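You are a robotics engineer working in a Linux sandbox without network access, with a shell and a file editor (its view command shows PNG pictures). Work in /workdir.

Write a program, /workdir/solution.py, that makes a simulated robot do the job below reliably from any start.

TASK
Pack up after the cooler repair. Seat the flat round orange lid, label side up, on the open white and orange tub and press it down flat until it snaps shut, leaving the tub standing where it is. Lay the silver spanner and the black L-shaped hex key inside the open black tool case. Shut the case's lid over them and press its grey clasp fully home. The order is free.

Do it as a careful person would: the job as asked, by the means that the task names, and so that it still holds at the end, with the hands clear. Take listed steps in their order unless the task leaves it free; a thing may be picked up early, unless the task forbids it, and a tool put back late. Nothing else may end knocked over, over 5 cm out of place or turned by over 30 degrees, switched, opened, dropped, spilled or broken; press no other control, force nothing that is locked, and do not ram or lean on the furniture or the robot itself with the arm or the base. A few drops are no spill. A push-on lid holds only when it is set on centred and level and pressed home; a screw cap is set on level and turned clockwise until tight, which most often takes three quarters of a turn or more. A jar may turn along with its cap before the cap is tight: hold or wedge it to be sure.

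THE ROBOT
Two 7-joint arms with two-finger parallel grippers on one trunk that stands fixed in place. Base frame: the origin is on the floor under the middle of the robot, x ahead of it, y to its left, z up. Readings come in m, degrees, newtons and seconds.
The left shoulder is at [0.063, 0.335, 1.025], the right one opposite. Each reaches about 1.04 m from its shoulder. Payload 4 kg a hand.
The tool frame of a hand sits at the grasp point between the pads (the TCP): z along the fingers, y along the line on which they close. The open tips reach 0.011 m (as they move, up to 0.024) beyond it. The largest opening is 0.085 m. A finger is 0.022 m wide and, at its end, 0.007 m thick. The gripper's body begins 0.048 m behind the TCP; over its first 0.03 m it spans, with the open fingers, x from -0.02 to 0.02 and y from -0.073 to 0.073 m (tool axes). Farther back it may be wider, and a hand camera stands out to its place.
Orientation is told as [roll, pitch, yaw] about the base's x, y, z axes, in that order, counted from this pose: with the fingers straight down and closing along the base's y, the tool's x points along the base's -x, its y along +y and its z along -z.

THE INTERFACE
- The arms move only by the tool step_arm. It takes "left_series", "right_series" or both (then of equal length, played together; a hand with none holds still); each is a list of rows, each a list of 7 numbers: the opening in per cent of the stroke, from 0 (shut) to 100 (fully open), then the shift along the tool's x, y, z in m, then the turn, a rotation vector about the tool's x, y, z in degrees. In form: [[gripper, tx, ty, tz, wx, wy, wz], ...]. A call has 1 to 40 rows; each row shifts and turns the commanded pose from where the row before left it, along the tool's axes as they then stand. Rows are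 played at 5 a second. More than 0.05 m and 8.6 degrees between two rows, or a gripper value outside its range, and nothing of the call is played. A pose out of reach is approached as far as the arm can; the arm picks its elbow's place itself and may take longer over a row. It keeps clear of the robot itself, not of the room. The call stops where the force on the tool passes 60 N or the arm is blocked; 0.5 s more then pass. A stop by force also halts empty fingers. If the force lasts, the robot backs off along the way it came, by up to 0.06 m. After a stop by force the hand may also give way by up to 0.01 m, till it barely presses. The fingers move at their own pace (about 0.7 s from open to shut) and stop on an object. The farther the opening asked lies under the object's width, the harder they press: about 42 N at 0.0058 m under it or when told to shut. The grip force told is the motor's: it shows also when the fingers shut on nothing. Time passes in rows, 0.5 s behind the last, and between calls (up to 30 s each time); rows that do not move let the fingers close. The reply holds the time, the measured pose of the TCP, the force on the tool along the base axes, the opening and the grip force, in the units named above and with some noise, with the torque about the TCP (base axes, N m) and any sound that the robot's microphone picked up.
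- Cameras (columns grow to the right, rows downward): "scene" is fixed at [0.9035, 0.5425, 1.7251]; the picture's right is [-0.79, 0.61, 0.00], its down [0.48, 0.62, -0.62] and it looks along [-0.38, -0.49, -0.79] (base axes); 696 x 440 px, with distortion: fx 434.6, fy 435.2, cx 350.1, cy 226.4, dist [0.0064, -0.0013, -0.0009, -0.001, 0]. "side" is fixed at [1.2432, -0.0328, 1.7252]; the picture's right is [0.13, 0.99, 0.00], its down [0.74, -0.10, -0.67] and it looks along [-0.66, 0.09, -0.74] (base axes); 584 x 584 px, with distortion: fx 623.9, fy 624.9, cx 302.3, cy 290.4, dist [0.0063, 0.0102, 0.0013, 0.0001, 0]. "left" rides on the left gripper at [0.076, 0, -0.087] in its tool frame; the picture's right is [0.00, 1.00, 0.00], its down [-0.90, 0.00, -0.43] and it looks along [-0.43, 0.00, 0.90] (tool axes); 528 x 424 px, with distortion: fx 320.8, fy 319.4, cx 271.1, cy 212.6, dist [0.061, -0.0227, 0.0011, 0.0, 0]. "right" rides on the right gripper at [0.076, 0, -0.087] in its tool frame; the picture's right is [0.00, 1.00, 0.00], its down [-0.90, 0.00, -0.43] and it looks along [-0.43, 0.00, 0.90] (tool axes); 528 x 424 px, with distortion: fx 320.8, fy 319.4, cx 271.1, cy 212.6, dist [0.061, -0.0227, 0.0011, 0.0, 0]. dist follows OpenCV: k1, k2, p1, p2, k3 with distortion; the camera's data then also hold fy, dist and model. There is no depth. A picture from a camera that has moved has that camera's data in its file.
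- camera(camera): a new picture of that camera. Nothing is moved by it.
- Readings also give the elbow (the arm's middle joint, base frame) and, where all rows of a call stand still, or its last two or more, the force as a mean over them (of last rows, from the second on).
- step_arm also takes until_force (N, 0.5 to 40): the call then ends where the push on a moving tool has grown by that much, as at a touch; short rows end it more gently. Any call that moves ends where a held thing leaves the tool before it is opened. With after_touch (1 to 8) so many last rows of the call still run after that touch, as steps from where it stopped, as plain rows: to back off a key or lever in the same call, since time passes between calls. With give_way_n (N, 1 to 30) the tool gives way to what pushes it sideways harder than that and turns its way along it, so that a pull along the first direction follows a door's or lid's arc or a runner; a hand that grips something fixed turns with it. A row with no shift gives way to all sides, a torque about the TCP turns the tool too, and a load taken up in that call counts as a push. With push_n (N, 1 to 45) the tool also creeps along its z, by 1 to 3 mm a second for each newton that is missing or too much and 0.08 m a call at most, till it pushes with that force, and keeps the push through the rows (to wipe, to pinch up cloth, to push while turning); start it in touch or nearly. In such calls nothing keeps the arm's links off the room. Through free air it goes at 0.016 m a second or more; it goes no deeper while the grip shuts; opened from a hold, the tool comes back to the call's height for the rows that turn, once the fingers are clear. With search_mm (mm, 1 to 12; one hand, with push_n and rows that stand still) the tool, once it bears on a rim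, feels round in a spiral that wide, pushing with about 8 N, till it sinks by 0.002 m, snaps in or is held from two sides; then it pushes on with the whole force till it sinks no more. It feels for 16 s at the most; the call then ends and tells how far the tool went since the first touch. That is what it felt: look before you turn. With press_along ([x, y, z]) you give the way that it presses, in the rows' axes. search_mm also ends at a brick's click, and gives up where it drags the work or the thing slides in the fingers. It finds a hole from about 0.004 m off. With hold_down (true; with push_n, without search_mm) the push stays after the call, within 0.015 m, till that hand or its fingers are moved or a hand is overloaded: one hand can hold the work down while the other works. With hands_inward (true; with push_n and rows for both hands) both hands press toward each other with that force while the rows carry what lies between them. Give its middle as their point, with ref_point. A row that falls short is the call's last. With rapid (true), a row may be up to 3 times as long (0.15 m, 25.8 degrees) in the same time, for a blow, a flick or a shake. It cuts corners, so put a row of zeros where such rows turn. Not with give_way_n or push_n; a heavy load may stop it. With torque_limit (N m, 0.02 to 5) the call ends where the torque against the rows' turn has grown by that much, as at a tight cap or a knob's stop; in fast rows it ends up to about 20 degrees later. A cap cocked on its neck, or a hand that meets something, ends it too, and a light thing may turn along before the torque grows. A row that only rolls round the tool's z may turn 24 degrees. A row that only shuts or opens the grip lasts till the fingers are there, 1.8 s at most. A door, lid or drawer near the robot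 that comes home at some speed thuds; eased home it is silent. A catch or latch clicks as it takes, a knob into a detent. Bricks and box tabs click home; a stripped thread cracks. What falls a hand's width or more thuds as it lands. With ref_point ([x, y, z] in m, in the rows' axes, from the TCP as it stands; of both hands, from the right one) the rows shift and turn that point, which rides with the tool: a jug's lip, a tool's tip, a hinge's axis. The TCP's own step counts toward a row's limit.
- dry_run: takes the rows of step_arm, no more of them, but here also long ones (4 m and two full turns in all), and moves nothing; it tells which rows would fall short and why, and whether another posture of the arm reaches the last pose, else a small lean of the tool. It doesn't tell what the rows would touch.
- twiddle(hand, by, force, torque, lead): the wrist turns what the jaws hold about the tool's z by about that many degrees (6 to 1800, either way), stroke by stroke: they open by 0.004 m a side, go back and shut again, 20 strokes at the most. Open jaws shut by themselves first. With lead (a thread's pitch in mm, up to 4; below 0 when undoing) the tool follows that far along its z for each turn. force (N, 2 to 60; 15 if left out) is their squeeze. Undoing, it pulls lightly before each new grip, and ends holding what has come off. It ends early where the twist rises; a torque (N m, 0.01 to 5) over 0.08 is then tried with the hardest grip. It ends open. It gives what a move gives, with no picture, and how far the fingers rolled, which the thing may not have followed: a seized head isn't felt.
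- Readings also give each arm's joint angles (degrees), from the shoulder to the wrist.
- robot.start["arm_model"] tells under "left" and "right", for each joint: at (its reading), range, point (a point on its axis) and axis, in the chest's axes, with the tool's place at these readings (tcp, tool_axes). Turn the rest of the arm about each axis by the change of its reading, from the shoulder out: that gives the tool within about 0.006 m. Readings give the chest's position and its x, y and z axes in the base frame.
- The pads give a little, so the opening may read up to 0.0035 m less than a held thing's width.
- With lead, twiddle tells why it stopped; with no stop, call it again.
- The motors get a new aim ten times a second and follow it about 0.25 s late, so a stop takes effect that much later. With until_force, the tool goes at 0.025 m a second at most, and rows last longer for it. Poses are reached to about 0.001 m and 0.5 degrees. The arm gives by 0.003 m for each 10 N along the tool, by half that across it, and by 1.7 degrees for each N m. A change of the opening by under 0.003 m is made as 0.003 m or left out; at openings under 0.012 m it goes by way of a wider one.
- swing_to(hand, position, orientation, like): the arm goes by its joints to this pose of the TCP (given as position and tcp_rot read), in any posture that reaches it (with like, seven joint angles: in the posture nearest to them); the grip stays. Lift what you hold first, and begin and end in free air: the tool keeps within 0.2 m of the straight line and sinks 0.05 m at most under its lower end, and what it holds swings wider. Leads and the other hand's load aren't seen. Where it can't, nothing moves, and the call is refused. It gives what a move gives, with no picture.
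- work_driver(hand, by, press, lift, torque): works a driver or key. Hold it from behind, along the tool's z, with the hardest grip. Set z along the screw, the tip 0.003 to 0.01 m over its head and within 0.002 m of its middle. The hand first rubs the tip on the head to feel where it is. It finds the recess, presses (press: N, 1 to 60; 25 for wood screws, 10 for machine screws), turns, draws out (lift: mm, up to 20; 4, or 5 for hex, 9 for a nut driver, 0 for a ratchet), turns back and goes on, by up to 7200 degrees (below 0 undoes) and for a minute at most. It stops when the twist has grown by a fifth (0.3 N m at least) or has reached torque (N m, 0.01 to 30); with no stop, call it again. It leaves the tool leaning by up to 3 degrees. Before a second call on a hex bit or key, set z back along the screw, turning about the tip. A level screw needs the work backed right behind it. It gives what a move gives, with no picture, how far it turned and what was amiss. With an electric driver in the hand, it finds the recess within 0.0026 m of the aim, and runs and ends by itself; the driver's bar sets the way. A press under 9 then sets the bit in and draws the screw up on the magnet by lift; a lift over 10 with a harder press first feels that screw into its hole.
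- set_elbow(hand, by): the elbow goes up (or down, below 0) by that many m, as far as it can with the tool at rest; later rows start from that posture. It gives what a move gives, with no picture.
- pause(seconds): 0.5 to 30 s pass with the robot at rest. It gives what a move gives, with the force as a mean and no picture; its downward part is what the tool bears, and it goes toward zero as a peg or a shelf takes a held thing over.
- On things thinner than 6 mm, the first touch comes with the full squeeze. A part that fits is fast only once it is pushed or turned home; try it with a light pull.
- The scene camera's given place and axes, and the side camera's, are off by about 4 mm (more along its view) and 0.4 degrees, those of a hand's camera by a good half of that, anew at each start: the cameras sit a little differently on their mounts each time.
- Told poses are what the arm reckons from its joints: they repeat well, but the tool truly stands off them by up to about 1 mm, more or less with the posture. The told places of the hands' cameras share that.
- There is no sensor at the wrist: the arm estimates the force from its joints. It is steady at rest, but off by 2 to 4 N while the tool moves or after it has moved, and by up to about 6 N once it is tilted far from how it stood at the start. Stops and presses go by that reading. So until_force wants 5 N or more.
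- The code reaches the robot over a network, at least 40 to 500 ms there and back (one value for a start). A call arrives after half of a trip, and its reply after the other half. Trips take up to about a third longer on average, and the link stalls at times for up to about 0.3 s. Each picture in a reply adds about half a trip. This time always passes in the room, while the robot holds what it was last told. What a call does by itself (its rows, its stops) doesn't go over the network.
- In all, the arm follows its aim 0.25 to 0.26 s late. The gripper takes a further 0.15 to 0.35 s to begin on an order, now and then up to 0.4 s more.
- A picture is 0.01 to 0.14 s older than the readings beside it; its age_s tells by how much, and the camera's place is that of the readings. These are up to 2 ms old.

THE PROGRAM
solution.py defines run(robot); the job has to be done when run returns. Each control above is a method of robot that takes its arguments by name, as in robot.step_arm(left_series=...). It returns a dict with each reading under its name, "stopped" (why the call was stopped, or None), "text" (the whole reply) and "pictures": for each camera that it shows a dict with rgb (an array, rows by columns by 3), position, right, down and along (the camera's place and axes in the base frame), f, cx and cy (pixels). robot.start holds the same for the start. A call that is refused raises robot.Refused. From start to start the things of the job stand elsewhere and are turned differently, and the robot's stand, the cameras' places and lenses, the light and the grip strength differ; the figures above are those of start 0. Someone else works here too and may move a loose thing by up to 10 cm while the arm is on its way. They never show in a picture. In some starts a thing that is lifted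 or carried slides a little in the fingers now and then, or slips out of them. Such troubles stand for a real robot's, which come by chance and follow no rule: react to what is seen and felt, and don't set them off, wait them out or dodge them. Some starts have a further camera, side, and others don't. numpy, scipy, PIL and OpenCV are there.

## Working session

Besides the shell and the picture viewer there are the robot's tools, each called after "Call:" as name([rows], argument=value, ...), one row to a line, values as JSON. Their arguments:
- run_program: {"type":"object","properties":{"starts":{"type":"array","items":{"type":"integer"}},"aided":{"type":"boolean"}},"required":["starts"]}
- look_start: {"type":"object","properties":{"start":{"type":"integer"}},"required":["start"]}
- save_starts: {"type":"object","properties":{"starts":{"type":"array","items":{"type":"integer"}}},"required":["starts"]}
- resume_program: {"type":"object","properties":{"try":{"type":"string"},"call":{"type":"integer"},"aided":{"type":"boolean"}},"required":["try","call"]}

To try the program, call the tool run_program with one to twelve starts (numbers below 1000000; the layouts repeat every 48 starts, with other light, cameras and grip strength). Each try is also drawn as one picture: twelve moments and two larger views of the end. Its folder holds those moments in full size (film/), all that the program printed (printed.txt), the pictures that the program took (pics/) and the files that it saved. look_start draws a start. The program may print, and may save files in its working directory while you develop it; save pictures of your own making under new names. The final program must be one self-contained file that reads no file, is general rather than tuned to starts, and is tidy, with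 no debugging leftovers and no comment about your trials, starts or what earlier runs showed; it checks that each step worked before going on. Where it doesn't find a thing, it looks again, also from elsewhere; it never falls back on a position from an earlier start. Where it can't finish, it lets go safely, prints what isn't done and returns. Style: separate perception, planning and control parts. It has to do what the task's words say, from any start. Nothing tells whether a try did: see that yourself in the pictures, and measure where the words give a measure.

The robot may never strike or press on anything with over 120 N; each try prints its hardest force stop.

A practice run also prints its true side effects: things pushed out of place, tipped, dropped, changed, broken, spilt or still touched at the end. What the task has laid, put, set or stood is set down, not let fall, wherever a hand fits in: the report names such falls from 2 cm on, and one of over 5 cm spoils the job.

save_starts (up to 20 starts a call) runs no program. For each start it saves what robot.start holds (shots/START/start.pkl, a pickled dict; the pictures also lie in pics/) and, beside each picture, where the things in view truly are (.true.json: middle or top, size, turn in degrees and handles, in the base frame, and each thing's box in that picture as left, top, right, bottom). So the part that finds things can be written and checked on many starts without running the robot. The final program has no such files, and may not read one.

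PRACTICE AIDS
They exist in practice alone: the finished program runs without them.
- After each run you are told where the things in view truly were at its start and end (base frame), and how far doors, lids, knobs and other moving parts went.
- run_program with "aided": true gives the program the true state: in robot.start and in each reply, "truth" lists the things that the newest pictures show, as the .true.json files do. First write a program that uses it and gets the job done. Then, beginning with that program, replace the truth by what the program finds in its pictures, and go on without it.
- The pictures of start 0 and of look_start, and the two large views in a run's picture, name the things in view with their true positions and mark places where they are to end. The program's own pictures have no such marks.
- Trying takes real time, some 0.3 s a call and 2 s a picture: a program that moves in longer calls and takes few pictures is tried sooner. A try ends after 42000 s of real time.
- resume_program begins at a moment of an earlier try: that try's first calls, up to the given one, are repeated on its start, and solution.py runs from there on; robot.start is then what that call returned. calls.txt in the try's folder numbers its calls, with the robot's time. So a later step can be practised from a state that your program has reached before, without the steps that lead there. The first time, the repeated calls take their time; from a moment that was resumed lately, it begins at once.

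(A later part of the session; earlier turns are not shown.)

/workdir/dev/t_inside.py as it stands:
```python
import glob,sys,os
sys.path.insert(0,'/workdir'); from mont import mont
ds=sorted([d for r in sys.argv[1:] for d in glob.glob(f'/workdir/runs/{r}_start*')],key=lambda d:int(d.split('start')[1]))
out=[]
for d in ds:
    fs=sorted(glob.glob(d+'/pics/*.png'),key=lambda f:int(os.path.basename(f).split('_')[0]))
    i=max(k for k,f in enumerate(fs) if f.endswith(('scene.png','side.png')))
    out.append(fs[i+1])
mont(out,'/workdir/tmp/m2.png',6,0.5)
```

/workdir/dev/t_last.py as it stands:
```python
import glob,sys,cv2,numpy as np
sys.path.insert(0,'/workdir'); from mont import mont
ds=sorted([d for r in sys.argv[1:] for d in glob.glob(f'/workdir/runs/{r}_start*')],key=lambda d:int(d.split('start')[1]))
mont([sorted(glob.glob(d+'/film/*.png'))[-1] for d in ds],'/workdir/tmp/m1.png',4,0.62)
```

Call:
run_program(starts=[366,367,369,370,371,372,373,374,375,377,379,380])

```text
start 366: the program ran to its end; ended at 440 s after 255 calls; force stops 0; side effects: none; picture: runs/089_start366/film.png
truly, at the start (base frame, m): hand cleaner tub middle [0.69, 0.326, 0.925], turned 33.0 degrees; spanner middle [0.579, -0.331, 0.883], turned -28.0 degrees; tool case top [0.641, -0.015, 0.884], turned -4.0 degrees; hex key middle [0.74, -0.345, 0.882], turned 141.0 degrees; tool case lid middle [0.535, -0.008, 1.01], turned to 92.1 degrees (shut 0.0, open 105.0); tool case clasp middle [0.758, -0.024, 0.889], turned to 75.0 degrees (shut 0.0, open 75.0); lid middle [0.52, 0.37, 0.885], turned -90.0 degrees
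truly, at the end (base frame, m): hand cleaner tub middle [0.69, 0.326, 0.925], turned 33.0 degrees; spanner middle [0.642, -0.049, 0.887], turned -43.0 degrees; tool case top [0.641, -0.018, 0.884], turned -5.0 degrees; hex key middle [0.645, 0.039, 0.886], turned 156.0 degrees; tool case lid middle [0.642, -0.018, 0.91], turned to -0.0 degrees (shut 0.0, open 105.0); tool case clasp middle [0.751, -0.026, 0.905], turned to 0.0 degrees (shut 0.0, open 75.0)
truly, parts that move: tool case lid turns from 0 (shut) to 105 (open) degrees: 92.1 at the start, -0 to 105 on the way, -0 at the end; tool case clasp turns from 0 (shut) to 75 (open) degrees: 75 at the start, -0 to 75 on the way, 0 at the end; cooler latch turns from 0 (shut) to 90 (open) degrees: -0 at the start, -0 to -0 on the way, -0 at the end; plain end carrying handle turns from 0 (shut) to 168 (open) degrees: -0 at the start, -0 to -0 on the way, -0 at the end; cooler lid turns from 0 (shut) to 100 (open) degrees: -0 at the start, -0 to -0 on the way, -0 at the end
done

start 367: the program ran to its end; ended at 325 s after 207 calls; force stops 0; side effects: none; picture: runs/089_start367/film.png
truly, at the start (base frame, m): hand cleaner tub middle [0.661, 0.399, 0.925], turned -168.0 degrees; spanner middle [0.751, -0.298, 0.883], turned 61.0 degrees; tool case top [0.56, -0.043, 0.884], turned -87.0 degrees; hex key middle [0.652, -0.54, 0.882], turned -89.0 degrees; tool case lid middle [0.553, 0.086, 1.006], turned to 105.0 degrees (shut 0.0, open 105.0); tool case clasp middle [0.567, -0.16, 0.889], turned to 75.0 degrees (shut 0.0, open 75.0); lid middle [0.52, 0.27, 0.885], turned -90.0 degrees; tool case middle [0.542, -0.047, 0.893], turned -87.0 degrees
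truly, at the end (base frame, m): hand cleaner tub middle [0.661, 0.399, 0.925], turned -168.0 degrees; spanner middle [0.58, -0.061, 0.887], turned 31.0 degrees; tool case top [0.563, -0.045, 0.884], turned -87.0 degrees; hex key middle [0.516, -0.04, 0.886], turned 31.0 degrees; tool case lid middle [0.563, -0.046, 0.91], turned to -0.0 degrees (shut 0.0, open 105.0); tool case clasp middle [0.57, -0.155, 0.905], turned to 0.0 degrees (shut 0.0, open 75.0); lid middle [0.661, 0.399, 0.968], turned -90.0 degrees
truly, parts that move: tool case lid turns from 0 (shut) to 105 (open) degrees: 105 at the start, -0 to 105 on the way, -0 at the end; tool case clasp turns from 0 (shut) to 75 (open) degrees: 75 at the start, -0 to 75 on the way, 0 at the end; cooler latch turns from 0 (shut) to 90 (open) degrees: -0 at the start, -0 to -0 on the way, -0 at the end; cooler lid turns from 0 (shut) to 100 (open) degrees: -0 at the start, -0 to -0 on the way, -0 at the end; plain end carrying handle turns from 0 (shut) to 168 (open) degrees: -0 at the start, -0 to -0 on the way, -0 at the end
done

start 369: the program ran to its end; ended at 424 s after 228 calls; force stops 0; side effects: none; picture: runs/089_start369/film.png
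truly, at the start (base frame, m): hand cleaner tub middle [0.723, 0.261, 0.925], turned -167.0 degrees; spanner middle [0.772, -0.469, 0.883], turned -10.0 degrees; tool case top [0.647, -0.053, 0.884], turned -87.0 degrees; hex key middle [0.638, -0.425, 0.882], turned -105.0 degrees; tool case lid middle [0.642, 0.053, 1.01], turned to 92.1 degrees (shut 0.0, open 105.0); tool case clasp middle [0.653, -0.171, 0.889], turned to 75.0 degrees (shut 0.0, open 75.0)
truly, at the end (base frame, m): hand cleaner tub middle [0.723, 0.261, 0.925], turned -167.0 degrees; spanner middle [0.66, -0.084, 0.887], turned -10.0 degrees; tool case top [0.654, -0.051, 0.884], turned -88.0 degrees; hex key middle [0.635, -0.017, 0.886], turned -15.0 degrees; tool case lid middle [0.654, -0.051, 0.91], turned to -0.0 degrees (shut 0.0, open 105.0); tool case clasp middle [0.659, -0.161, 0.905], turned to 0.0 degrees (shut 0.0, open 75.0)
truly, parts that move: tool case lid turns from 0 (shut) to 105 (open) degrees: 92.1 at the start, -0 to 105 on the way, -0 at the end; tool case clasp turns from 0 (shut) to 75 (open) degrees: 75 at the start, -0 to 75 on the way, 0 at the end; cooler latch turns from 0 (shut) to 90 (open) degrees: -0 at the start, -0 to -0 on the way, -0 at the end; cooler lid turns from 0 (shut) to 100 (open) degrees: -0 at the start, -0 to -0 on the way, -0 at the end; plain end carrying handle turns from 0 (shut) to 168 (open) degrees: -0 at the start, -0 to -0 on the way, -0 at the end
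done

start 370: the program ran to its end; ended at 683 s after 353 calls; force stops 0; side effects: none; picture: runs/089_start370/film.png
truly, at the start (base frame, m): hand cleaner tub middle [0.785, 0.169, 0.925], turned 163.0 degrees; spanner middle [0.76, -0.167, 0.883], turned -86.0 degrees; tool case top [0.582, -0.098, 0.884], turned 14.0 degrees; hex key middle [0.672, -0.526, 0.882], turned -63.0 degrees; tool case lid middle [0.479, -0.124, 1.01], turned to 92.1 degrees (shut 0.0, open 105.0); tool case clasp middle [0.696, -0.07, 0.889], turned to 75.0 degrees (shut 0.0, open 75.0); tool case middle [0.589, -0.115, 0.893], turned 14.0 degrees
truly, at the end (base frame, m): hand cleaner tub middle [0.785, 0.169, 0.925], turned 163.0 degrees; spanner middle [0.625, -0.101, 0.887], turned -80.0 degrees; tool case top [0.592, -0.11, 0.884], turned 18.0 degrees; hex key middle [0.566, -0.076, 0.886], turned 83.0 degrees; tool case lid middle [0.593, -0.11, 0.91], turned to -0.0 degrees (shut 0.0, open 105.0); tool case clasp middle [0.697, -0.075, 0.905], turned to 0.0 degrees (shut 0.0, open 75.0)
truly, parts that move: tool case lid turns from 0 (shut) to 105 (open) degrees: 92.1 at the start, -0 to 105 on the way, -0 at the end; tool case clasp turns from 0 (shut) to 75 (open) degrees: 75 at the start, -0 to 75 on the way, 0 at the end; plain end carrying handle turns from 0 (shut) to 168 (open) degrees: -0 at the start, -0 to -0 on the way, -0 at the end; cooler latch turns from 0 (shut) to 90 (open) degrees: -0 at the start, -0 to -0 on the way, -0 at the end; cooler lid turns from 0 (shut) to 100 (open) degrees: -0 at the start, -0 to -0 on the way, -0 at the end
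setback: the right arm was stopped: stopped in row 17 (right hand): the held thing left the tool; the commanded pose is now the measured one
setback: the fingers met something over the hex key
setback: the right arm was stopped: stopped in row 1 (right hand): the held thing left the tool; the commanded pose is now the measured one
done

start 371: the program ran to its end; ended at 390 s after 248 calls; force stops 0; side effects: none; picture: runs/089_start371/film.png
truly, at the start (base frame, m): hand cleaner tub middle [0.654, 0.451, 0.925], turned -176.0 degrees; spanner middle [0.801, -0.441, 0.883], turned -27.0 degrees; tool case top [0.713, 0.042, 0.884], turned -112.0 degrees; hex key middle [0.552, -0.348, 0.882], turned -172.0 degrees; tool case lid middle [0.753, 0.14, 1.01], turned to 92.1 degrees (shut 0.0, open 105.0); tool case clasp middle [0.668, -0.067, 0.889], turned to 75.0 degrees (shut 0.0, open 75.0); lid middle [0.52, 0.27, 0.885], turned -90.0 degrees
truly, at the end (base frame, m): hand cleaner tub middle [0.654, 0.451, 0.925], turned -176.0 degrees; spanner middle [0.69, 0.005, 0.887], turned -26.0 degrees; tool case top [0.72, 0.043, 0.884], turned -111.0 degrees; hex key middle [0.691, 0.073, 0.886], turned 174.0 degrees; tool case lid middle [0.72, 0.043, 0.91], turned to -0.0 degrees (shut 0.0, open 105.0); tool case clasp middle [0.68, -0.059, 0.905], turned to 0.0 degrees (shut 0.0, open 75.0); lid middle [0.654, 0.451, 0.968], turned -79.0 degrees
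truly, parts that move: tool case lid turns from 0 (shut) to 105 (open) degrees: 92.1 at the start, -0 to 105 on the way, -0 at the end; tool case clasp turns from 0 (shut) to 75 (open) degrees: 75 at the start, -0 to 75 on the way, 0 at the end; cooler latch turns from 0 (shut) to 90 (open) degrees: -0 at the start, -0 to -0 on the way, -0 at the end; cooler lid turns from 0 (shut) to 100 (open) degrees: -0 at the start, -0 to -0 on the way, -0 at the end; plain end carrying handle turns from 0 (shut) to 168 (open) degrees: -0 at the start, -0 to -0 on the way, -0 at the end
setback: the right arm was stopped: stopped in row 7 (right hand): the held thing left the tool; the commanded pose is now the measured one
setback: the right arm was stopped: stopped in row 7 (right hand): the held thing left the tool; the commanded pose is now the measured one
done

start 372: the program ran to its end; ended at 380 s after 256 calls; force stops 0; side effects: none; picture: runs/089_start372/film.png
truly, at the start (base frame, m): hand cleaner tub middle [0.509, 0.46, 0.925], turned 88.0 degrees; spanner middle [0.713, -0.34, 0.883], turned 176.0 degrees; tool case top [0.695, 0.084, 0.884], turned 94.0 degrees; hex key middle [0.52, -0.175, 0.882], turned 52.0 degrees; tool case lid middle [0.703, -0.022, 1.01], turned to 92.1 degrees (shut 0.0, open 105.0); tool case clasp middle [0.686, 0.201, 0.889], turned to 75.0 degrees (shut 0.0, open 75.0); lid middle [0.52, 0.32, 0.885], turned -90.0 degrees
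truly, at the end (base frame, m): hand cleaner tub middle [0.509, 0.46, 0.925], turned 88.0 degrees; spanner middle [0.685, 0.099, 0.887], turned -154.0 degrees; tool case top [0.701, 0.084, 0.884], turned 95.0 degrees; hex key middle [0.711, 0.066, 0.886], turned 8.0 degrees; tool case lid middle [0.701, 0.085, 0.91], turned to -0.0 degrees (shut 0.0, open 105.0); tool case clasp middle [0.692, 0.194, 0.905], turned to 0.0 degrees (shut 0.0, open 75.0); lid middle [0.509, 0.46, 0.968], turned -69.0 degrees
truly, parts that move: tool case lid turns from 0 (shut) to 105 (open) degrees: 92.1 at the start, -0 to 101.4 on the way, -0 at the end; tool case clasp turns from 0 (shut) to 75 (open) degrees: 75 at the start, -0 to 75 on the way, 0 at the end; cooler latch turns from 0 (shut) to 90 (open) degrees: -0 at the start, -0 to -0 on the way, -0 at the end; cooler lid turns from 0 (shut) to 100 (open) degrees: -0 at the start, -0 to -0 on the way, -0 at the end; plain end carrying handle turns from 0 (shut) to 168 (open) degrees: -0 at the start, -0 to -0 on the way, -0 at the end
done

start 373: the program ran to its end; ended at 441 s after 228 calls; force stops 0; side effects: none; picture: runs/089_start373/film.png
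truly, at the start (base frame, m): hand cleaner tub middle [0.529, 0.488, 0.925], turned -68.0 degrees; spanner middle [0.733, -0.425, 0.883], turned 150.0 degrees; tool case top [0.645, 0.079, 0.884], turned -1.0 degrees; hex key middle [0.617, -0.305, 0.882], turned -156.0 degrees; tool case lid middle [0.539, 0.081, 1.01], turned to 92.1 degrees (shut 0.0, open 105.0); tool case clasp middle [0.763, 0.076, 0.889], turned to 75.0 degrees (shut 0.0, open 75.0); lid middle [0.52, 0.32, 0.885], turned -90.0 degrees
truly, at the end (base frame, m): hand cleaner tub middle [0.53, 0.489, 0.925], turned -68.0 degrees; spanner middle [0.661, 0.061, 0.887], turned -116.0 degrees; tool case top [0.642, 0.08, 0.884], turned -2.0 degrees; hex key middle [0.704, 0.032, 0.886], turned -111.0 degrees; tool case lid middle [0.642, 0.08, 0.91], turned to -0.0 degrees (shut 0.0, open 105.0); tool case clasp middle [0.752, 0.077, 0.905], turned to 0.0 degrees (shut 0.0, open 75.0); lid middle [0.53, 0.489, 0.968], turned -67.0 degrees
truly, parts that move: tool case lid turns from 0 (shut) to 105 (open) degrees: 92.1 at the start, -0 to 104.4 on the way, -0 at the end; tool case clasp turns from 0 (shut) to 75 (open) degrees: 75 at the start, -0 to 75 on the way, 0 at the end; cooler latch turns from 0 (shut) to 90 (open) degrees: -0 at the start, -0 to -0 on the way, -0 at the end; cooler lid turns from 0 (shut) to 100 (open) degrees: -0 at the start, -0 to -0 on the way, -0 at the end; plain end carrying handle turns from 0 (shut) to 168 (open) degrees: -0 at the start, -0 to -0 on the way, -0 at the end
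setback: the spanner is not in the fingers
done

start 374: the program ran to its end; ended at 384 s after 232 calls; force stops 0; side effects: none; picture: runs/089_start374/film.png
truly, at the start (base frame, m): hand cleaner tub middle [0.605, 0.463, 0.925], turned 161.0 degrees; spanner middle [0.722, -0.491, 0.883], turned -85.0 degrees; tool case top [0.725, 0.105, 0.884], turned 179.0 degrees; hex key middle [0.513, -0.151, 0.882], turned -35.0 degrees; tool case lid middle [0.831, 0.104, 1.01], turned to 92.1 degrees (shut 0.0, open 105.0); tool case clasp middle [0.607, 0.106, 0.889], turned to 75.0 degrees (shut 0.0, open 75.0); lid middle [0.52, 0.27, 0.885], turned -90.0 degrees
truly, at the end (base frame, m): hand cleaner tub middle [0.605, 0.463, 0.925], turned 161.0 degrees; tool case top [0.737, 0.104, 0.884], turned 179.0 degrees; hex key middle [0.733, 0.148, 0.886], turned -50.0 degrees; tool case lid middle [0.736, 0.104, 0.91], turned to -0.0 degrees (shut 0.0, open 105.0); tool case clasp middle [0.627, 0.105, 0.905], turned to 0.0 degrees (shut 0.0, open 75.0); lid middle [0.605, 0.463, 0.968], turned -77.0 degrees
truly, parts that move: tool case lid turns from 0 (shut) to 105 (open) degrees: 92.1 at the start, -0 to 105 on the way, -0 at the end; tool case clasp turns from 0 (shut) to 75 (open) degrees: 75 at the start, -0 to 75 on the way, 0 at the end; cooler latch turns from 0 (shut) to 90 (open) degrees: -0 at the start, -0 to -0 on the way, -0 at the end; cooler lid turns from 0 (shut) to 100 (open) degrees: -0 at the start, -0 to -0 on the way, -0 at the end; drain end carrying handle turns from 0 (shut) to 168 (open) degrees: -0 at the start, -0 to -0 on the way, -0 at the end; plain end carrying handle turns from 0 (shut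) to 168 (open) degrees: -0 at the start, -0 to -0 on the way, -0 at the end
setback: the right arm was stopped: stopped in row 12 (right hand): the held thing left the tool; the commanded pose is now the measured one
done

start 375: the program ran to its end; ended at 574 s after 311 calls; force stops 0; side effects: none; picture: runs/089_start375/film.png
truly, at the start (base frame, m): hand cleaner tub middle [0.659, 0.553, 0.925], turned 131.0 degrees; spanner middle [0.662, -0.189, 0.883], turned 2.0 degrees; tool case top [0.706, 0.059, 0.884], turned -69.0 degrees; hex key middle [0.66, -0.413, 0.882], turned 21.0 degrees; tool case lid middle [0.667, 0.158, 1.01], turned to 92.1 degrees (shut 0.0, open 105.0); tool case clasp middle [0.749, -0.051, 0.889], turned to 75.0 degrees (shut 0.0, open 75.0)
truly, at the end (base frame, m): hand cleaner tub middle [0.66, 0.554, 0.925], turned 131.0 degrees; spanner middle [0.724, 0.027, 0.887], turned 17.0 degrees; tool case top [0.709, 0.065, 0.884], turned -69.0 degrees; hex key middle [0.688, 0.079, 0.886], turned 37.0 degrees; tool case lid middle [0.709, 0.064, 0.91], turned to -0.0 degrees (shut 0.0, open 105.0); tool case clasp middle [0.748, -0.038, 0.905], turned to 0.0 degrees (shut 0.0, open 75.0)
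truly, parts that move: tool case lid turns from 0 (shut) to 105 (open) degrees: 92.1 at the start, -0 to 105 on the way, -0 at the end; tool case clasp turns from 0 (shut) to 75 (open) degrees: 75 at the start, -0 to 75 on the way, 0 at the end; cooler latch turns from 0 (shut) to 90 (open) degrees: -0 at the start, -0 to -0 on the way, -0 at the end; plain end carrying handle turns from 0 (shut) to 168 (open) degrees: -0 at the start, -0 to -0 on the way, -0 at the end; cooler lid turns from 0 (shut) to 100 (open) degrees: -0 at the start, -0 to -0 on the way, -0 at the end
setback: the right arm was stopped: stopped in row 7 (right hand): the held thing left the tool; the commanded pose is now the measured one
setback: the hex key is not in the fingers
setback: the right arm was stopped: stopped in row 4 (right hand): the held thing left the tool; the commanded pose is now the measured one
setback: the right arm was stopped: stopped in row 7 (right hand): the held thing left the tool; the commanded pose is now the measured one
done

start 377: the program ran to its end; ended at 410 s after 275 calls; force stops 0; side effects: none; picture: runs/089_start377/film.png
truly, at the start (base frame, m): hand cleaner tub middle [0.657, 0.348, 0.925], turned 1.0 degrees; spanner middle [0.735, -0.304, 0.883], turned -60.0 degrees; tool case top [0.61, -0.104, 0.884], turned -93.0 degrees; hex key middle [0.527, -0.552, 0.882], turned 69.0 degrees; tool case lid middle [0.615, 0.002, 1.01], turned to 92.1 degrees (shut 0.0, open 105.0); tool case clasp middle [0.604, -0.222, 0.889], turned to 75.0 degrees (shut 0.0, open 75.0); lid middle [0.52, 0.22, 0.885], turned -90.0 degrees
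truly, at the end (base frame, m): hand cleaner tub middle [0.657, 0.348, 0.925], turned 1.0 degrees; spanner middle [0.633, -0.12, 0.887], turned -29.0 degrees; tool case top [0.617, -0.103, 0.884], turned -93.0 degrees; hex key middle [0.566, -0.157, 0.886], turned 150.0 degrees; tool case lid middle [0.617, -0.104, 0.91], turned to -0.0 degrees (shut 0.0, open 105.0); tool case clasp middle [0.612, -0.213, 0.905], turned to 0.0 degrees (shut 0.0, open 75.0); lid middle [0.657, 0.348, 0.968], turned -89.0 degrees
truly, parts that move: tool case lid turns from 0 (shut) to 105 (open) degrees: 92.1 at the start, -0 to 105 on the way, -0 at the end; tool case clasp turns from 0 (shut) to 75 (open) degrees: 75 at the start, -0 to 75 on the way, 0 at the end; cooler latch turns from 0 (shut) to 90 (open) degrees: -0 at the start, -0 to -0 on the way, -0 at the end; cooler lid turns from 0 (shut) to 100 (open) degrees: -0 at the start, -0 to -0 on the way, -0 at the end; plain end carrying handle turns from 0 (shut) to 168 (open) degrees: -0 at the start, -0 to -0 on the way, -0 at the end
setback: the right arm was stopped: stopped in row 10 (right hand): the held thing left the tool; the commanded pose is now the measured one
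done

start 379: the program ran to its end; ended at 341 s after 230 calls; force stops 0; side effects: none; picture: runs/089_start379/film.png
truly, at the start (base frame, m): hand cleaner tub middle [0.681, 0.259, 0.925], turned 37.0 degrees; spanner middle [0.708, -0.289, 0.883], turned -51.0 degrees; tool case top [0.536, 0.001, 0.884], turned -78.0 degrees; hex key middle [0.565, -0.411, 0.882], turned -139.0 degrees; tool case lid middle [0.513, 0.105, 1.01], turned to 92.1 degrees (shut 0.0, open 105.0); tool case clasp middle [0.561, -0.114, 0.889], turned to 75.0 degrees (shut 0.0, open 75.0); lid middle [0.47, 0.27, 0.885], turned -90.0 degrees; tool case middle [0.519, -0.006, 0.893], turned -78.0 degrees
truly, at the end (base frame, m): hand cleaner tub middle [0.681, 0.259, 0.925], turned 37.0 degrees; spanner middle [0.551, -0.043, 0.887], turned 10.0 degrees; tool case top [0.54, 0.003, 0.884], turned -77.0 degrees; hex key middle [0.546, 0.031, 0.886], turned -159.0 degrees; tool case lid middle [0.54, 0.002, 0.91], turned to -0.0 degrees (shut 0.0, open 105.0); tool case clasp middle [0.565, -0.104, 0.905], turned to 0.0 degrees (shut 0.0, open 75.0)
truly, parts that move: tool case lid turns from 0 (shut) to 105 (open) degrees: 92.1 at the start, -0 to 105 on the way, -0 at the end; tool case clasp turns from 0 (shut) to 75 (open) degrees: 75 at the start, -0 to 75 on the way, 0 at the end; cooler latch turns from 0 (shut) to 90 (open) degrees: -0 at the start, -0 to -0 on the way, -0 at the end; plain end carrying handle turns from 0 (shut) to 168 (open) degrees: -0 at the start, -0 to -0 on the way, -0 at the end; cooler lid turns from 0 (shut) to 100 (open) degrees: -0 at the start, -0 to -0 on the way, -0 at the end
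setback: the right arm was stopped: stopped in row 5 (right hand): the held thing left the tool; the commanded pose is now the measured one
done

start 380: the program ran to its end; ended at 617 s after 303 calls; force stops 0; side effects: none; picture: runs/089_start380/film.png
truly, at the start (base frame, m): hand cleaner tub middle [0.627, 0.482, 0.925], turned -80.0 degrees; spanner middle [0.464, -0.276, 0.883], turned -65.0 degrees; tool case top [0.671, 0.018, 0.884], turned -30.0 degrees; hex key middle [0.477, -0.439, 0.882], turned 169.0 degrees; tool case lid middle [0.579, 0.071, 1.01], turned to 92.1 degrees (shut 0.0, open 105.0); tool case clasp middle [0.773, -0.041, 0.889], turned to 75.0 degrees (shut 0.0, open 75.0); lid middle [0.52, 0.27, 0.885], turned -90.0 degrees
truly, at the end (base frame, m): hand cleaner tub middle [0.627, 0.482, 0.925], turned -80.0 degrees; spanner middle [0.687, -0.002, 0.887], turned -96.0 degrees; tool case top [0.675, 0.019, 0.884], turned -32.0 degrees; hex key middle [0.638, -0.014, 0.886], turned -104.0 degrees; tool case lid middle [0.676, 0.018, 0.91], turned to -0.0 degrees (shut 0.0, open 105.0); tool case clasp middle [0.769, -0.039, 0.905], turned to 0.0 degrees (shut 0.0, open 75.0); lid middle [0.627, 0.482, 0.968], turned -80.0 degrees
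truly, parts that move: tool case lid turns from 0 (shut) to 105 (open) degrees: 92.1 at the start, -0 to 105 on the way, -0 at the end; tool case clasp turns from 0 (shut) to 75 (open) degrees: 75 at the start, -0 to 75 on the way, 0 at the end; cooler latch turns from 0 (shut) to 90 (open) degrees: -0 at the start, -0 to -0 on the way, -0 at the end; plain end carrying handle turns from 0 (shut) to 168 (open) degrees: -0 at the start, -0 to -0 on the way, -0 at the end; cooler lid turns from 0 (shut) to 100 (open) degrees: -0 at the start, -0 to -0 on the way, -0 at the end
setback: the hex key is not where it was
setback: the hex key is not where it was
setback: the hex key is not in the fingers
done
```

```bash
cd /workdir && python3 dev/t_last.py 089 && python3 dev/t_inside.py 089; ls -la tmp/m1.png tmp/m2.png
```

```text
-rw-r--r-- 1 agent agent 1707277 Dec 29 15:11 tmp/m1.png
-rw-r--r-- 1 agent agent 1024971 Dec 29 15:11 tmp/m2.png
```

View /workdir/tmp/m1.png

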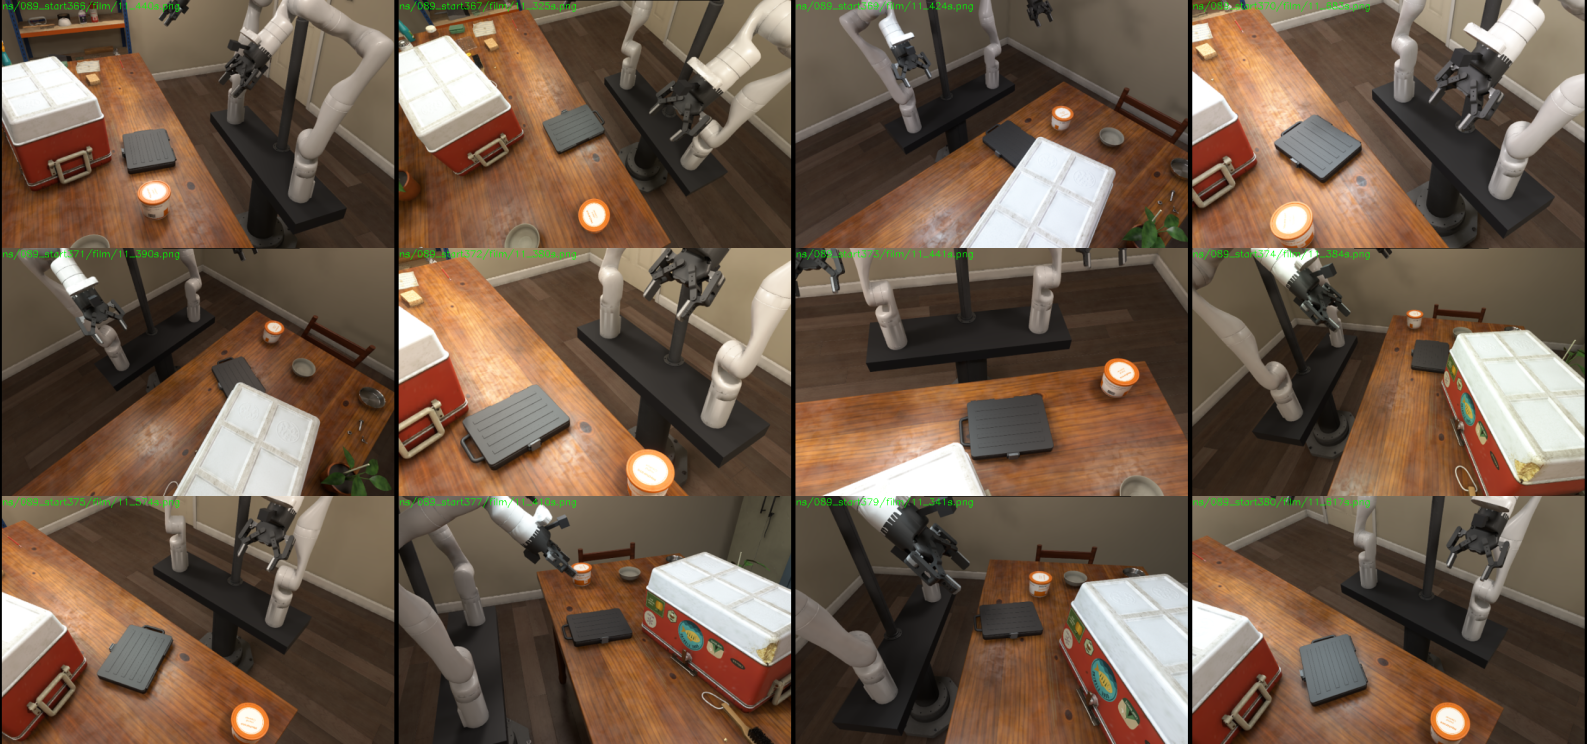

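View /workdir/tmp/m2.png

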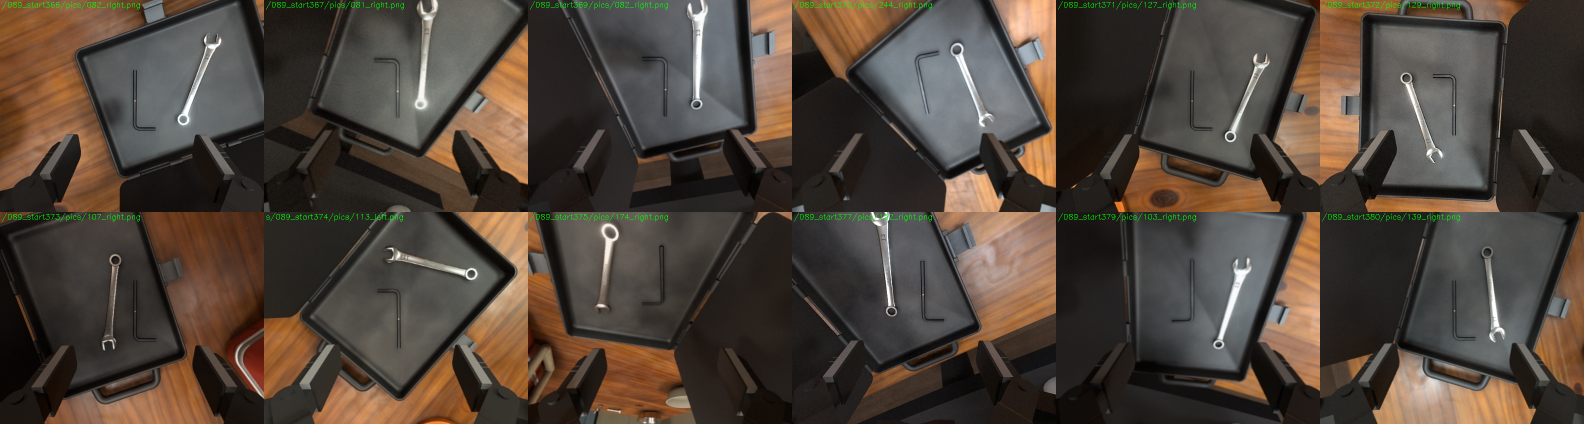

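```bash
cd /workdir && ls runs/089_start366; for s in 366 369 370 375 379; do echo "== $s"; grep -n -i -E "click|snap|sound|thud" runs/089_start$s/calls.txt | head -8; done; head -5 runs/089_start366/calls.txt; grep -n -i -E "click|snap" solution.py | head -40
```

```text
calls.txt
film
film.png
pics
printed.txt
solution.py
== 366
== 369
== 370
== 375
== 379
1 0.3 s dry_run
2 0.5 s dry_run
3 5.7 s step_arm
4 6.0 s dry_run
5 6.2 s dry_run
4:its clasp pressed home, and the orange lid is seated on the tub and snapped on.
2739:    """Presses ever harder on the raised flap, until it clicks or the case slides off."""
2753:        if not kept or "click" in body.sounds or (before.p - body.pose(hand).p) @ ahead > 0.06:
2760:    """Does the next thing toward a clasped case, and tells whether the clasp has clicked home."""
2773:    with station.forgiving(lambda: "click" in body.sounds):
2778:    if "click" not in body.sounds:
2780:        raise Setback("the clasp did not click")
2969:def press_until_snap(body, hand):
2974:        if not steady and "snap" not in body.sounds:
2976:        if "snap" in body.sounds:
2981:    """A finger tip seats the loose lid, and presses on its middle until it snaps."""
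2990:    with station.forgiving(lambda: "snap" in body.sounds):
2994:        press_until_snap(body, hand)
2997:    if "snap" not in body.sounds:
2998:        raise Setback("the lid did not snap")
3002:    """Puts the lid on the tub, if it is not there, and snaps it shut."""
3046:SEAL_TUB = Step(seal_tub, (), "the lid is not snapped onto the tub")
```

Call:
run_program(starts=[382,383])

```text
start 382: the program ran to its end; ended at 409 s after 240 calls; force stops 0; side effects: none; picture: runs/090_start382/film.png
truly, at the start (base frame, m): hand cleaner tub middle [0.499, 0.488, 0.925], turned 142.0 degrees; spanner middle [0.591, -0.459, 0.883], turned -145.0 degrees; tool case top [0.611, 0.106, 0.884], turned 104.0 degrees; hex key middle [0.519, -0.101, 0.882], turned -157.0 degrees; tool case lid middle [0.637, 0.003, 1.01], turned to 92.1 degrees (shut 0.0, open 105.0); tool case clasp middle [0.583, 0.22, 0.889], turned to 75.0 degrees (shut 0.0, open 75.0); lid middle [0.37, 0.32, 0.885], turned -90.0 degrees
truly, at the end (base frame, m): hand cleaner tub middle [0.499, 0.488, 0.925], turned 142.0 degrees; spanner middle [0.608, 0.118, 0.887], turned -145.0 degrees; tool case top [0.615, 0.107, 0.884], turned 104.0 degrees; hex key middle [0.567, 0.14, 0.886], turned -164.0 degrees; tool case lid middle [0.615, 0.107, 0.91], turned to -0.0 degrees (shut 0.0, open 105.0); tool case clasp middle [0.588, 0.214, 0.905], turned to 0.0 degrees (shut 0.0, open 75.0); lid middle [0.499, 0.488, 0.968], turned -72.0 degrees
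truly, parts that move: tool case lid turns from 0 (shut) to 105 (open) degrees: 92.1 at the start, -0 to 105 on the way, -0 at the end; tool case clasp turns from 0 (shut) to 75 (open) degrees: 75 at the start, -0 to 75 on the way, 0 at the end; cooler latch turns from 0 (shut) to 90 (open) degrees: -0 at the start, -0 to -0 on the way, -0 at the end; cooler lid turns from 0 (shut) to 100 (open) degrees: -0 at the start, -0 to -0 on the way, -0 at the end; plain end carrying handle turns from 0 (shut) to 168 (open) degrees: -0 at the start, -0 to -0 on the way, -0 at the end
setback: the left arm was stopped: stopped in row 7 (left hand): the held thing left the tool; the commanded pose is now the measured one
done

start 383: the program ran to its end; ended at 347 s after 210 calls; force stops 0; side effects: none; picture: runs/090_start383/film.png
truly, at the start (base frame, m): hand cleaner tub middle [0.709, 0.371, 0.925], turned -87.0 degrees; spanner middle [0.706, -0.313, 0.883], turned -78.0 degrees; tool case top [0.692, 0.093, 0.884], turned -139.0 degrees; hex key middle [0.522, -0.281, 0.882], turned 109.0 degrees; tool case lid middle [0.772, 0.163, 1.01], turned to 92.1 degrees (shut 0.0, open 105.0); tool case clasp middle [0.603, 0.016, 0.889], turned to 75.0 degrees (shut 0.0, open 75.0)
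truly, at the end (base frame, m): hand cleaner tub middle [0.711, 0.37, 0.925], turned -87.0 degrees; spanner middle [0.679, 0.118, 0.887], turned -3.0 degrees; tool case top [0.701, 0.095, 0.884], turned -139.0 degrees; hex key middle [0.748, 0.034, 0.886], turned -161.0 degrees; tool case lid middle [0.7, 0.095, 0.91], turned to -0.0 degrees (shut 0.0, open 105.0); tool case clasp middle [0.618, 0.023, 0.905], turned to 0.0 degrees (shut 0.0, open 75.0)
truly, parts that move: tool case lid turns from 0 (shut) to 105 (open) degrees: 92.1 at the start, -0 to 105 on the way, -0 at the end; tool case clasp turns from 0 (shut) to 75 (open) degrees: 75 at the start, -0 to 75 on the way, 0 at the end; cooler latch turns from 0 (shut) to 90 (open) degrees: -0 at the start, -0 to -0 on the way, -0 at the end; cooler lid turns from 0 (shut) to 100 (open) degrees: -0 at the start, -0 to -0 on the way, -0 at the end; plain end carrying handle turns from 0 (shut) to 168 (open) degrees: -0 at the start, -0 to -0 on the way, -0 at the end
done
```

```bash
cd /workdir && python3 dev/t_last.py 090 && python3 dev/t_inside.py 090; sed -n 2955,3061p solution.py; cat runs/090_start383/printed.txt
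```

```text
    if level_gap(lid, middle) > 0.005 and push_lid(station, hand, middle, unit(middle - lid)):
        lid = middle
    for tried in range(6):
        slope = feel_lid_slope(body, hand, R, middle)
        if np.linalg.norm(slope) < 0.0008:
            return
        if not (tried % 2 and push_lid(station, hand, middle, unit(slope))):
            come_down_on(body, hand, tip_on(lid + 0.035 * unit(slope), R), "lid", 0.009)
            draw_along(body, hand, max(level_gap(lid, middle), 0.005) * unit(slope), 0.003)
            body.ease_off(hand, 0.016 * UP)
        lid = middle
    raise Setback("the lid does not lie level on the tub")


def press_until_snap(body, hand):
    """Presses down ever harder; with short pushes, where the arm is too far out to keep the force up."""
    steady = True
    for force in (15, 22, 28, 33, 39, 45):
        steady = steady and body.press(hand, -UP, force)
        if not steady and "snap" not in body.sounds:
            body.press_briefly(hand, -UP, 1.1 * force)
        if "snap" in body.sounds:
            return


def press_lid(station):
    """A finger tip seats the loose lid, and presses on its middle until it snaps."""
    body, scene = station.body, station.scene
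    plan = station.go_by(lid_press_options(station.planner(), scene.lid), "press the lid")
    hand, R = plan.hand, plan.poses[0].R
    lid = find_lid([station.view(hand)], scene, [LID_ON_TUB], scene.lid)
    if lid is None or level_gap(lid, scene.lid) > 0.02:
        raise Setback("the tub is not where it was")
    middle = lid + (scene.tub - scene.lid) * (1, 1, 0)
    body.sounds.clear()
    with station.forgiving(lambda: "snap" in body.sounds):
        body.grip(hand, 0)
        seat_lid(station, hand, R, lid, middle)
        come_down_on(body, hand, tip_on(middle, R), "lid", 0.008)
        press_until_snap(body, hand)
        body.ease_off(hand, 0.04 * UP)
        body.move(hand, plan.poses[-2:], body.BRISK)
    if "snap" not in body.sounds:
        raise Setback("the lid did not snap")


def seal_tub(station):
    """Puts the lid on the tub, if it is not there, and snaps it shut."""
    seen(station.scene.lid, "lid")
    seen(station.scene.tub, "tub")
    if not station.scene.lid_is_on_tub():
        slide_lid(station)
        lay_lid(station)
    press_lid(station)
    return True


# ================================================================ the job

TRIES, ROUNDS = 9, 2


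def carry_out(station, step):
    """Repeats a step, each time after a new look, until it tells that it is done."""
    search, knocks = station.scene.bench is None, 0
    for tried in range(TRIES):
        try:
            if search:
                station.survey(thorough=tried > 0)
            else:
                station.glance()
            search = False
            if step(station):
                return True
            station.failed += station.at_work.values()      # if that has changed nothing, another way is preferred
        except (Setback, ValueError) as setback:    # a fit may break down on a poor picture
            print(f"setback: {setback}")
            search = search or isinstance(setback, Unseen)
            station.withdraw()
            knocks += isinstance(setback, Knock)
            if knocks > 1:
                break
    return False


Step = namedtuple("Step", "action needs if_undone")

STOW_SPANNER = Step(lambda station: stow_tool(station, SPANNER), (), "the spanner is not in the case")
STOW_HEX_KEY = Step(lambda station: stow_tool(station, HEX_KEY), (), "the hex key is not in the case")
TURN_CASE_BACK = Step(turn_case_back, (STOW_SPANNER, STOW_HEX_KEY), "the case is not turned back")
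CLOSE_CASE = Step(close_clasp, (STOW_SPANNER, STOW_HEX_KEY), "the case is not shut and clasped")
SEAL_TUB = Step(seal_tub, (), "the lid is not snapped onto the tub")


def run(robot):
    station = Station(robot)
    undone, case_in_place = [STOW_SPANNER, STOW_HEX_KEY, TURN_CASE_BACK, CLOSE_CASE, SEAL_TUB], True
    for step in undone * ROUNDS:
        if step in undone and not any(needed in undone for needed in step.needs):
            if carry_out(station, step.action):
                undone.remove(step)
            if step is CLOSE_CASE:
                case_in_place = carry_out(station, put_case_back)
    with contextlib.suppress(Setback):
        station.park()
    faults = [step.if_undone for step in undone] + ["the case is not back in its place"] * (not case_in_place)
    print("not done: " + "; ".join(faults) if faults else "done")
done
```

View /workdir/runs/090_start383/film.png

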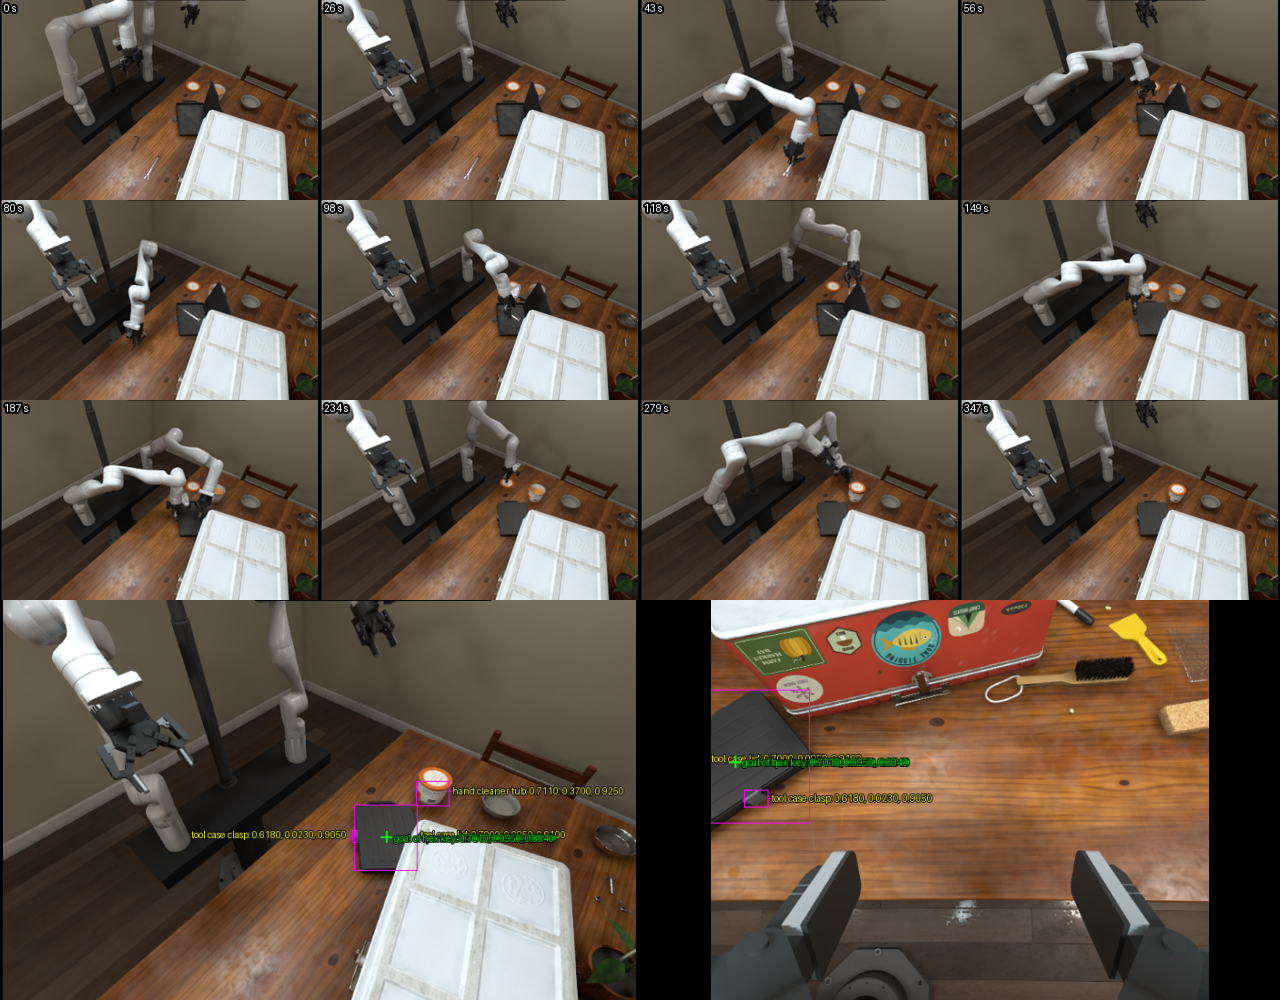

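View /workdir/runs/090_start382/film.png

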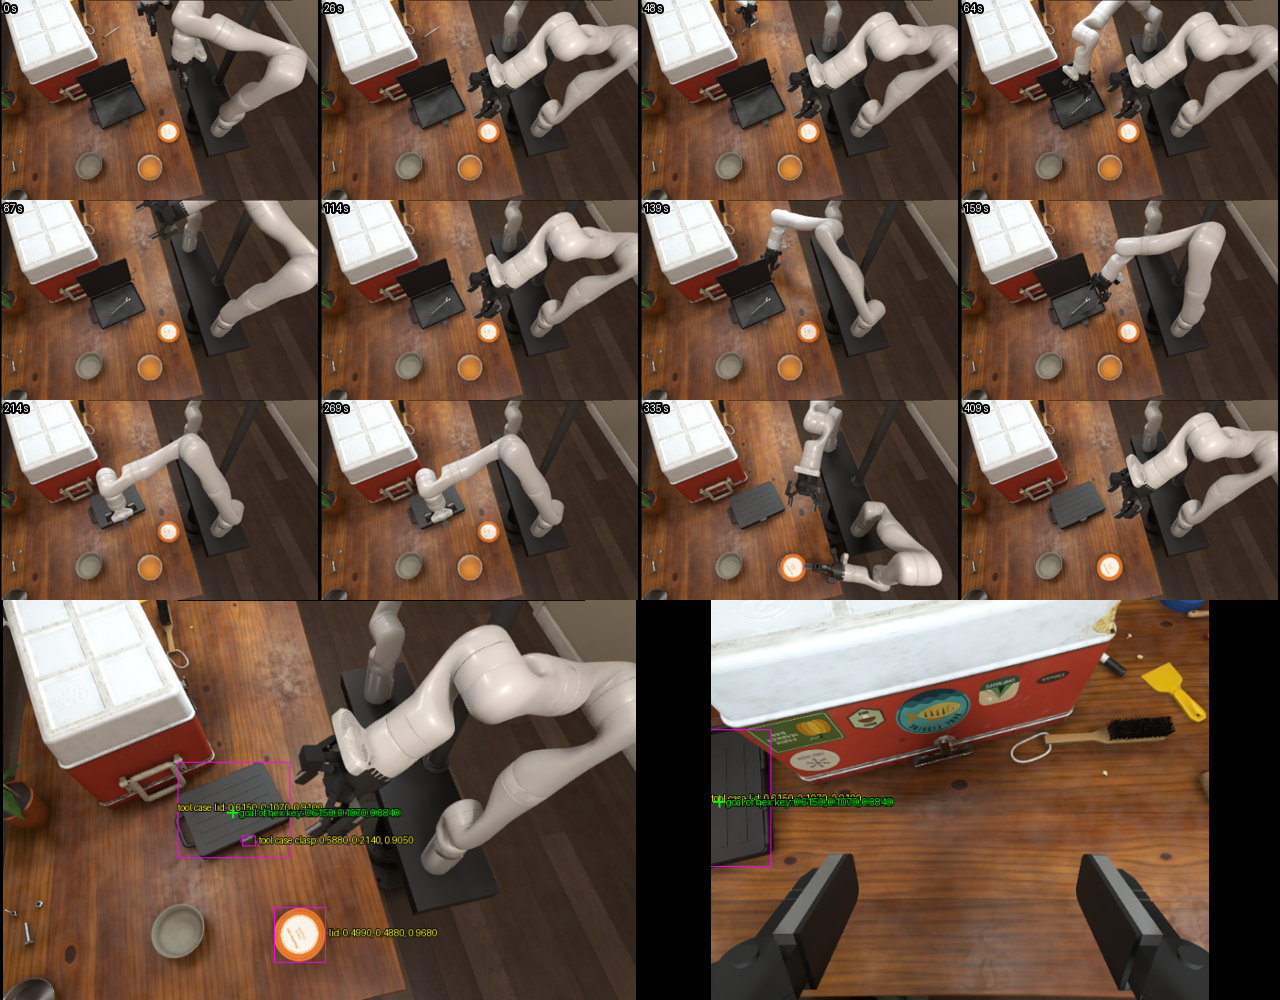

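```bash
cd /workdir && n=0; for d in runs/*; do if cmp -s $d/solution.py solution.py; then n=$((n+1)); echo "$d | $(tail -1 $d/printed.txt) | slips $(grep -c 'held thing left' $d/printed.txt) | notin $(grep -c 'not in the fingers' $d/printed.txt) | $(grep setback $d/printed.txt | grep -v -E 'held thing left|not in the fingers' | cut -c10-80 | tr '\n' ';')"; fi; done | awk '{print}' ; python3 -m py_compile solution.py && echo compiles; grep -n -E "open\(|pickle|imwrite|truth|TODO|start [0-9]|debug" solution.py | head; sed -n 1,30p solution.py
```

```text
runs/085_start339 | done | slips 4 | notin 0 | 
runs/085_start341 | done | slips 0 | notin 0 | 
runs/085_start347 | done | slips 0 | notin 0 | 
runs/085_start348 | done | slips 0 | notin 0 | 
runs/085_start355 | done | slips 1 | notin 0 | 
runs/085_start358 | done | slips 2 | notin 0 | swing_to was refused: it found no way there; nothing moved;lid and tub are not seen side by side;the lid is not seen;
runs/085_start368 | done | slips 0 | notin 0 | 
runs/085_start376 | done | slips 0 | notin 0 | 
runs/085_start378 | done | slips 0 | notin 0 | 
runs/085_start381 | done | slips 0 | notin 0 | 
runs/086_start336 | done | slips 0 | notin 0 | 
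runs/086_start337 | done | slips 0 | notin 0 | lid and tub are not seen side by side;
runs/086_start338 | done | slips 0 | notin 0 | 
runs/086_start340 | done | slips 0 | notin 0 | 
runs/086_start342 | done | slips 0 | notin 0 | 
runs/086_start343 | done | slips 0 | notin 0 | 
runs/086_start344 | done | slips 0 | notin 0 | 
runs/086_start345 | done | slips 0 | notin 0 | 
runs/086_start346 | done | slips 0 | notin 1 | 
runs/086_start349 | done | slips 0 | notin 0 | 
runs/086_start350 | done | slips 0 | notin 1 | 
runs/086_start351 | done | slips 0 | notin 0 | 
runs/088_start352 | done | slips 0 | notin 0 | 
runs/088_start353 | done | slips 0 | notin 0 | 
runs/088_start354 | done | slips 0 | notin 0 | 
runs/088_start356 | done | slips 1 | notin 0 | 
runs/088_start357 | done | slips 2 | notin 0 | 
runs/088_start359 | done | slips 0 | notin 0 | 
runs/088_start360 | done | slips 0 | notin 1 | 
runs/088_start361 | done | slips 0 | notin 0 | 
runs/088_start362 | done | slips 0 | notin 0 | 
runs/088_start363 | done | slips 0 | notin 0 | 
runs/088_start364 | done | slips 0 | notin 0 | 
runs/088_start365 | done | slips 3 | notin 1 | 
runs/089_start366 | done | slips 0 | notin 0 | 
runs/089_start367 | done | slips 0 | notin 0 | 
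runs/089_start369 | done | slips 0 | notin 0 | 
runs/089_start370 | done | slips 2 | notin 0 | the fingers met something over the hex key;
runs/089_start371 | done | slips 2 | notin 0 | 
runs/089_start372 | done | slips 0 | notin 0 | 
runs/089_start373 | done | slips 0 | notin 1 | 
runs/089_start374 | done | slips 1 | notin 0 | 
runs/089_start375 | done | slips 3 | notin 1 | 
runs/089_start377 | done | slips 1 | notin 0 | 
runs/089_start379 | done | slips 1 | notin 0 | 
runs/089_start380 | done | slips 0 | notin 1 | the hex key is not where it was;the hex key is not where it was;
runs/090_start382 | done | slips 1 | notin 0 | 
runs/090_start383 | done | slips 0 | notin 0 | 
compiles
"""Pack up after the cooler repair.

The spanner and the hex key are laid in the tool case, the case is eased shut and
its clasp pressed home, and the orange lid is seated on the tub and snapped on.

Parts: geometry, the things' shapes, perception, planning, control, the job.
Lengths are in metres in the base frame, angles in degrees unless they are joints'.
"""
import contextlib
import copy
import heapq
import itertools
import re
from collections import defaultdict, namedtuple
from operator import itemgetter

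import cv2
import numpy as np
from scipy import ndimage
from scipy.spatial.distance import cdist
from scipy.spatial.transform import Rotation

# ================================================================ geometry

UP = np.array([0.0, 0.0, 1.0])
FINGERS_DOWN = np.diag([-1.0, 1.0, -1.0])
HANDS = ("left", "right")

Pose = namedtuple("Pose", "p R")    # place, and axes as columns
```

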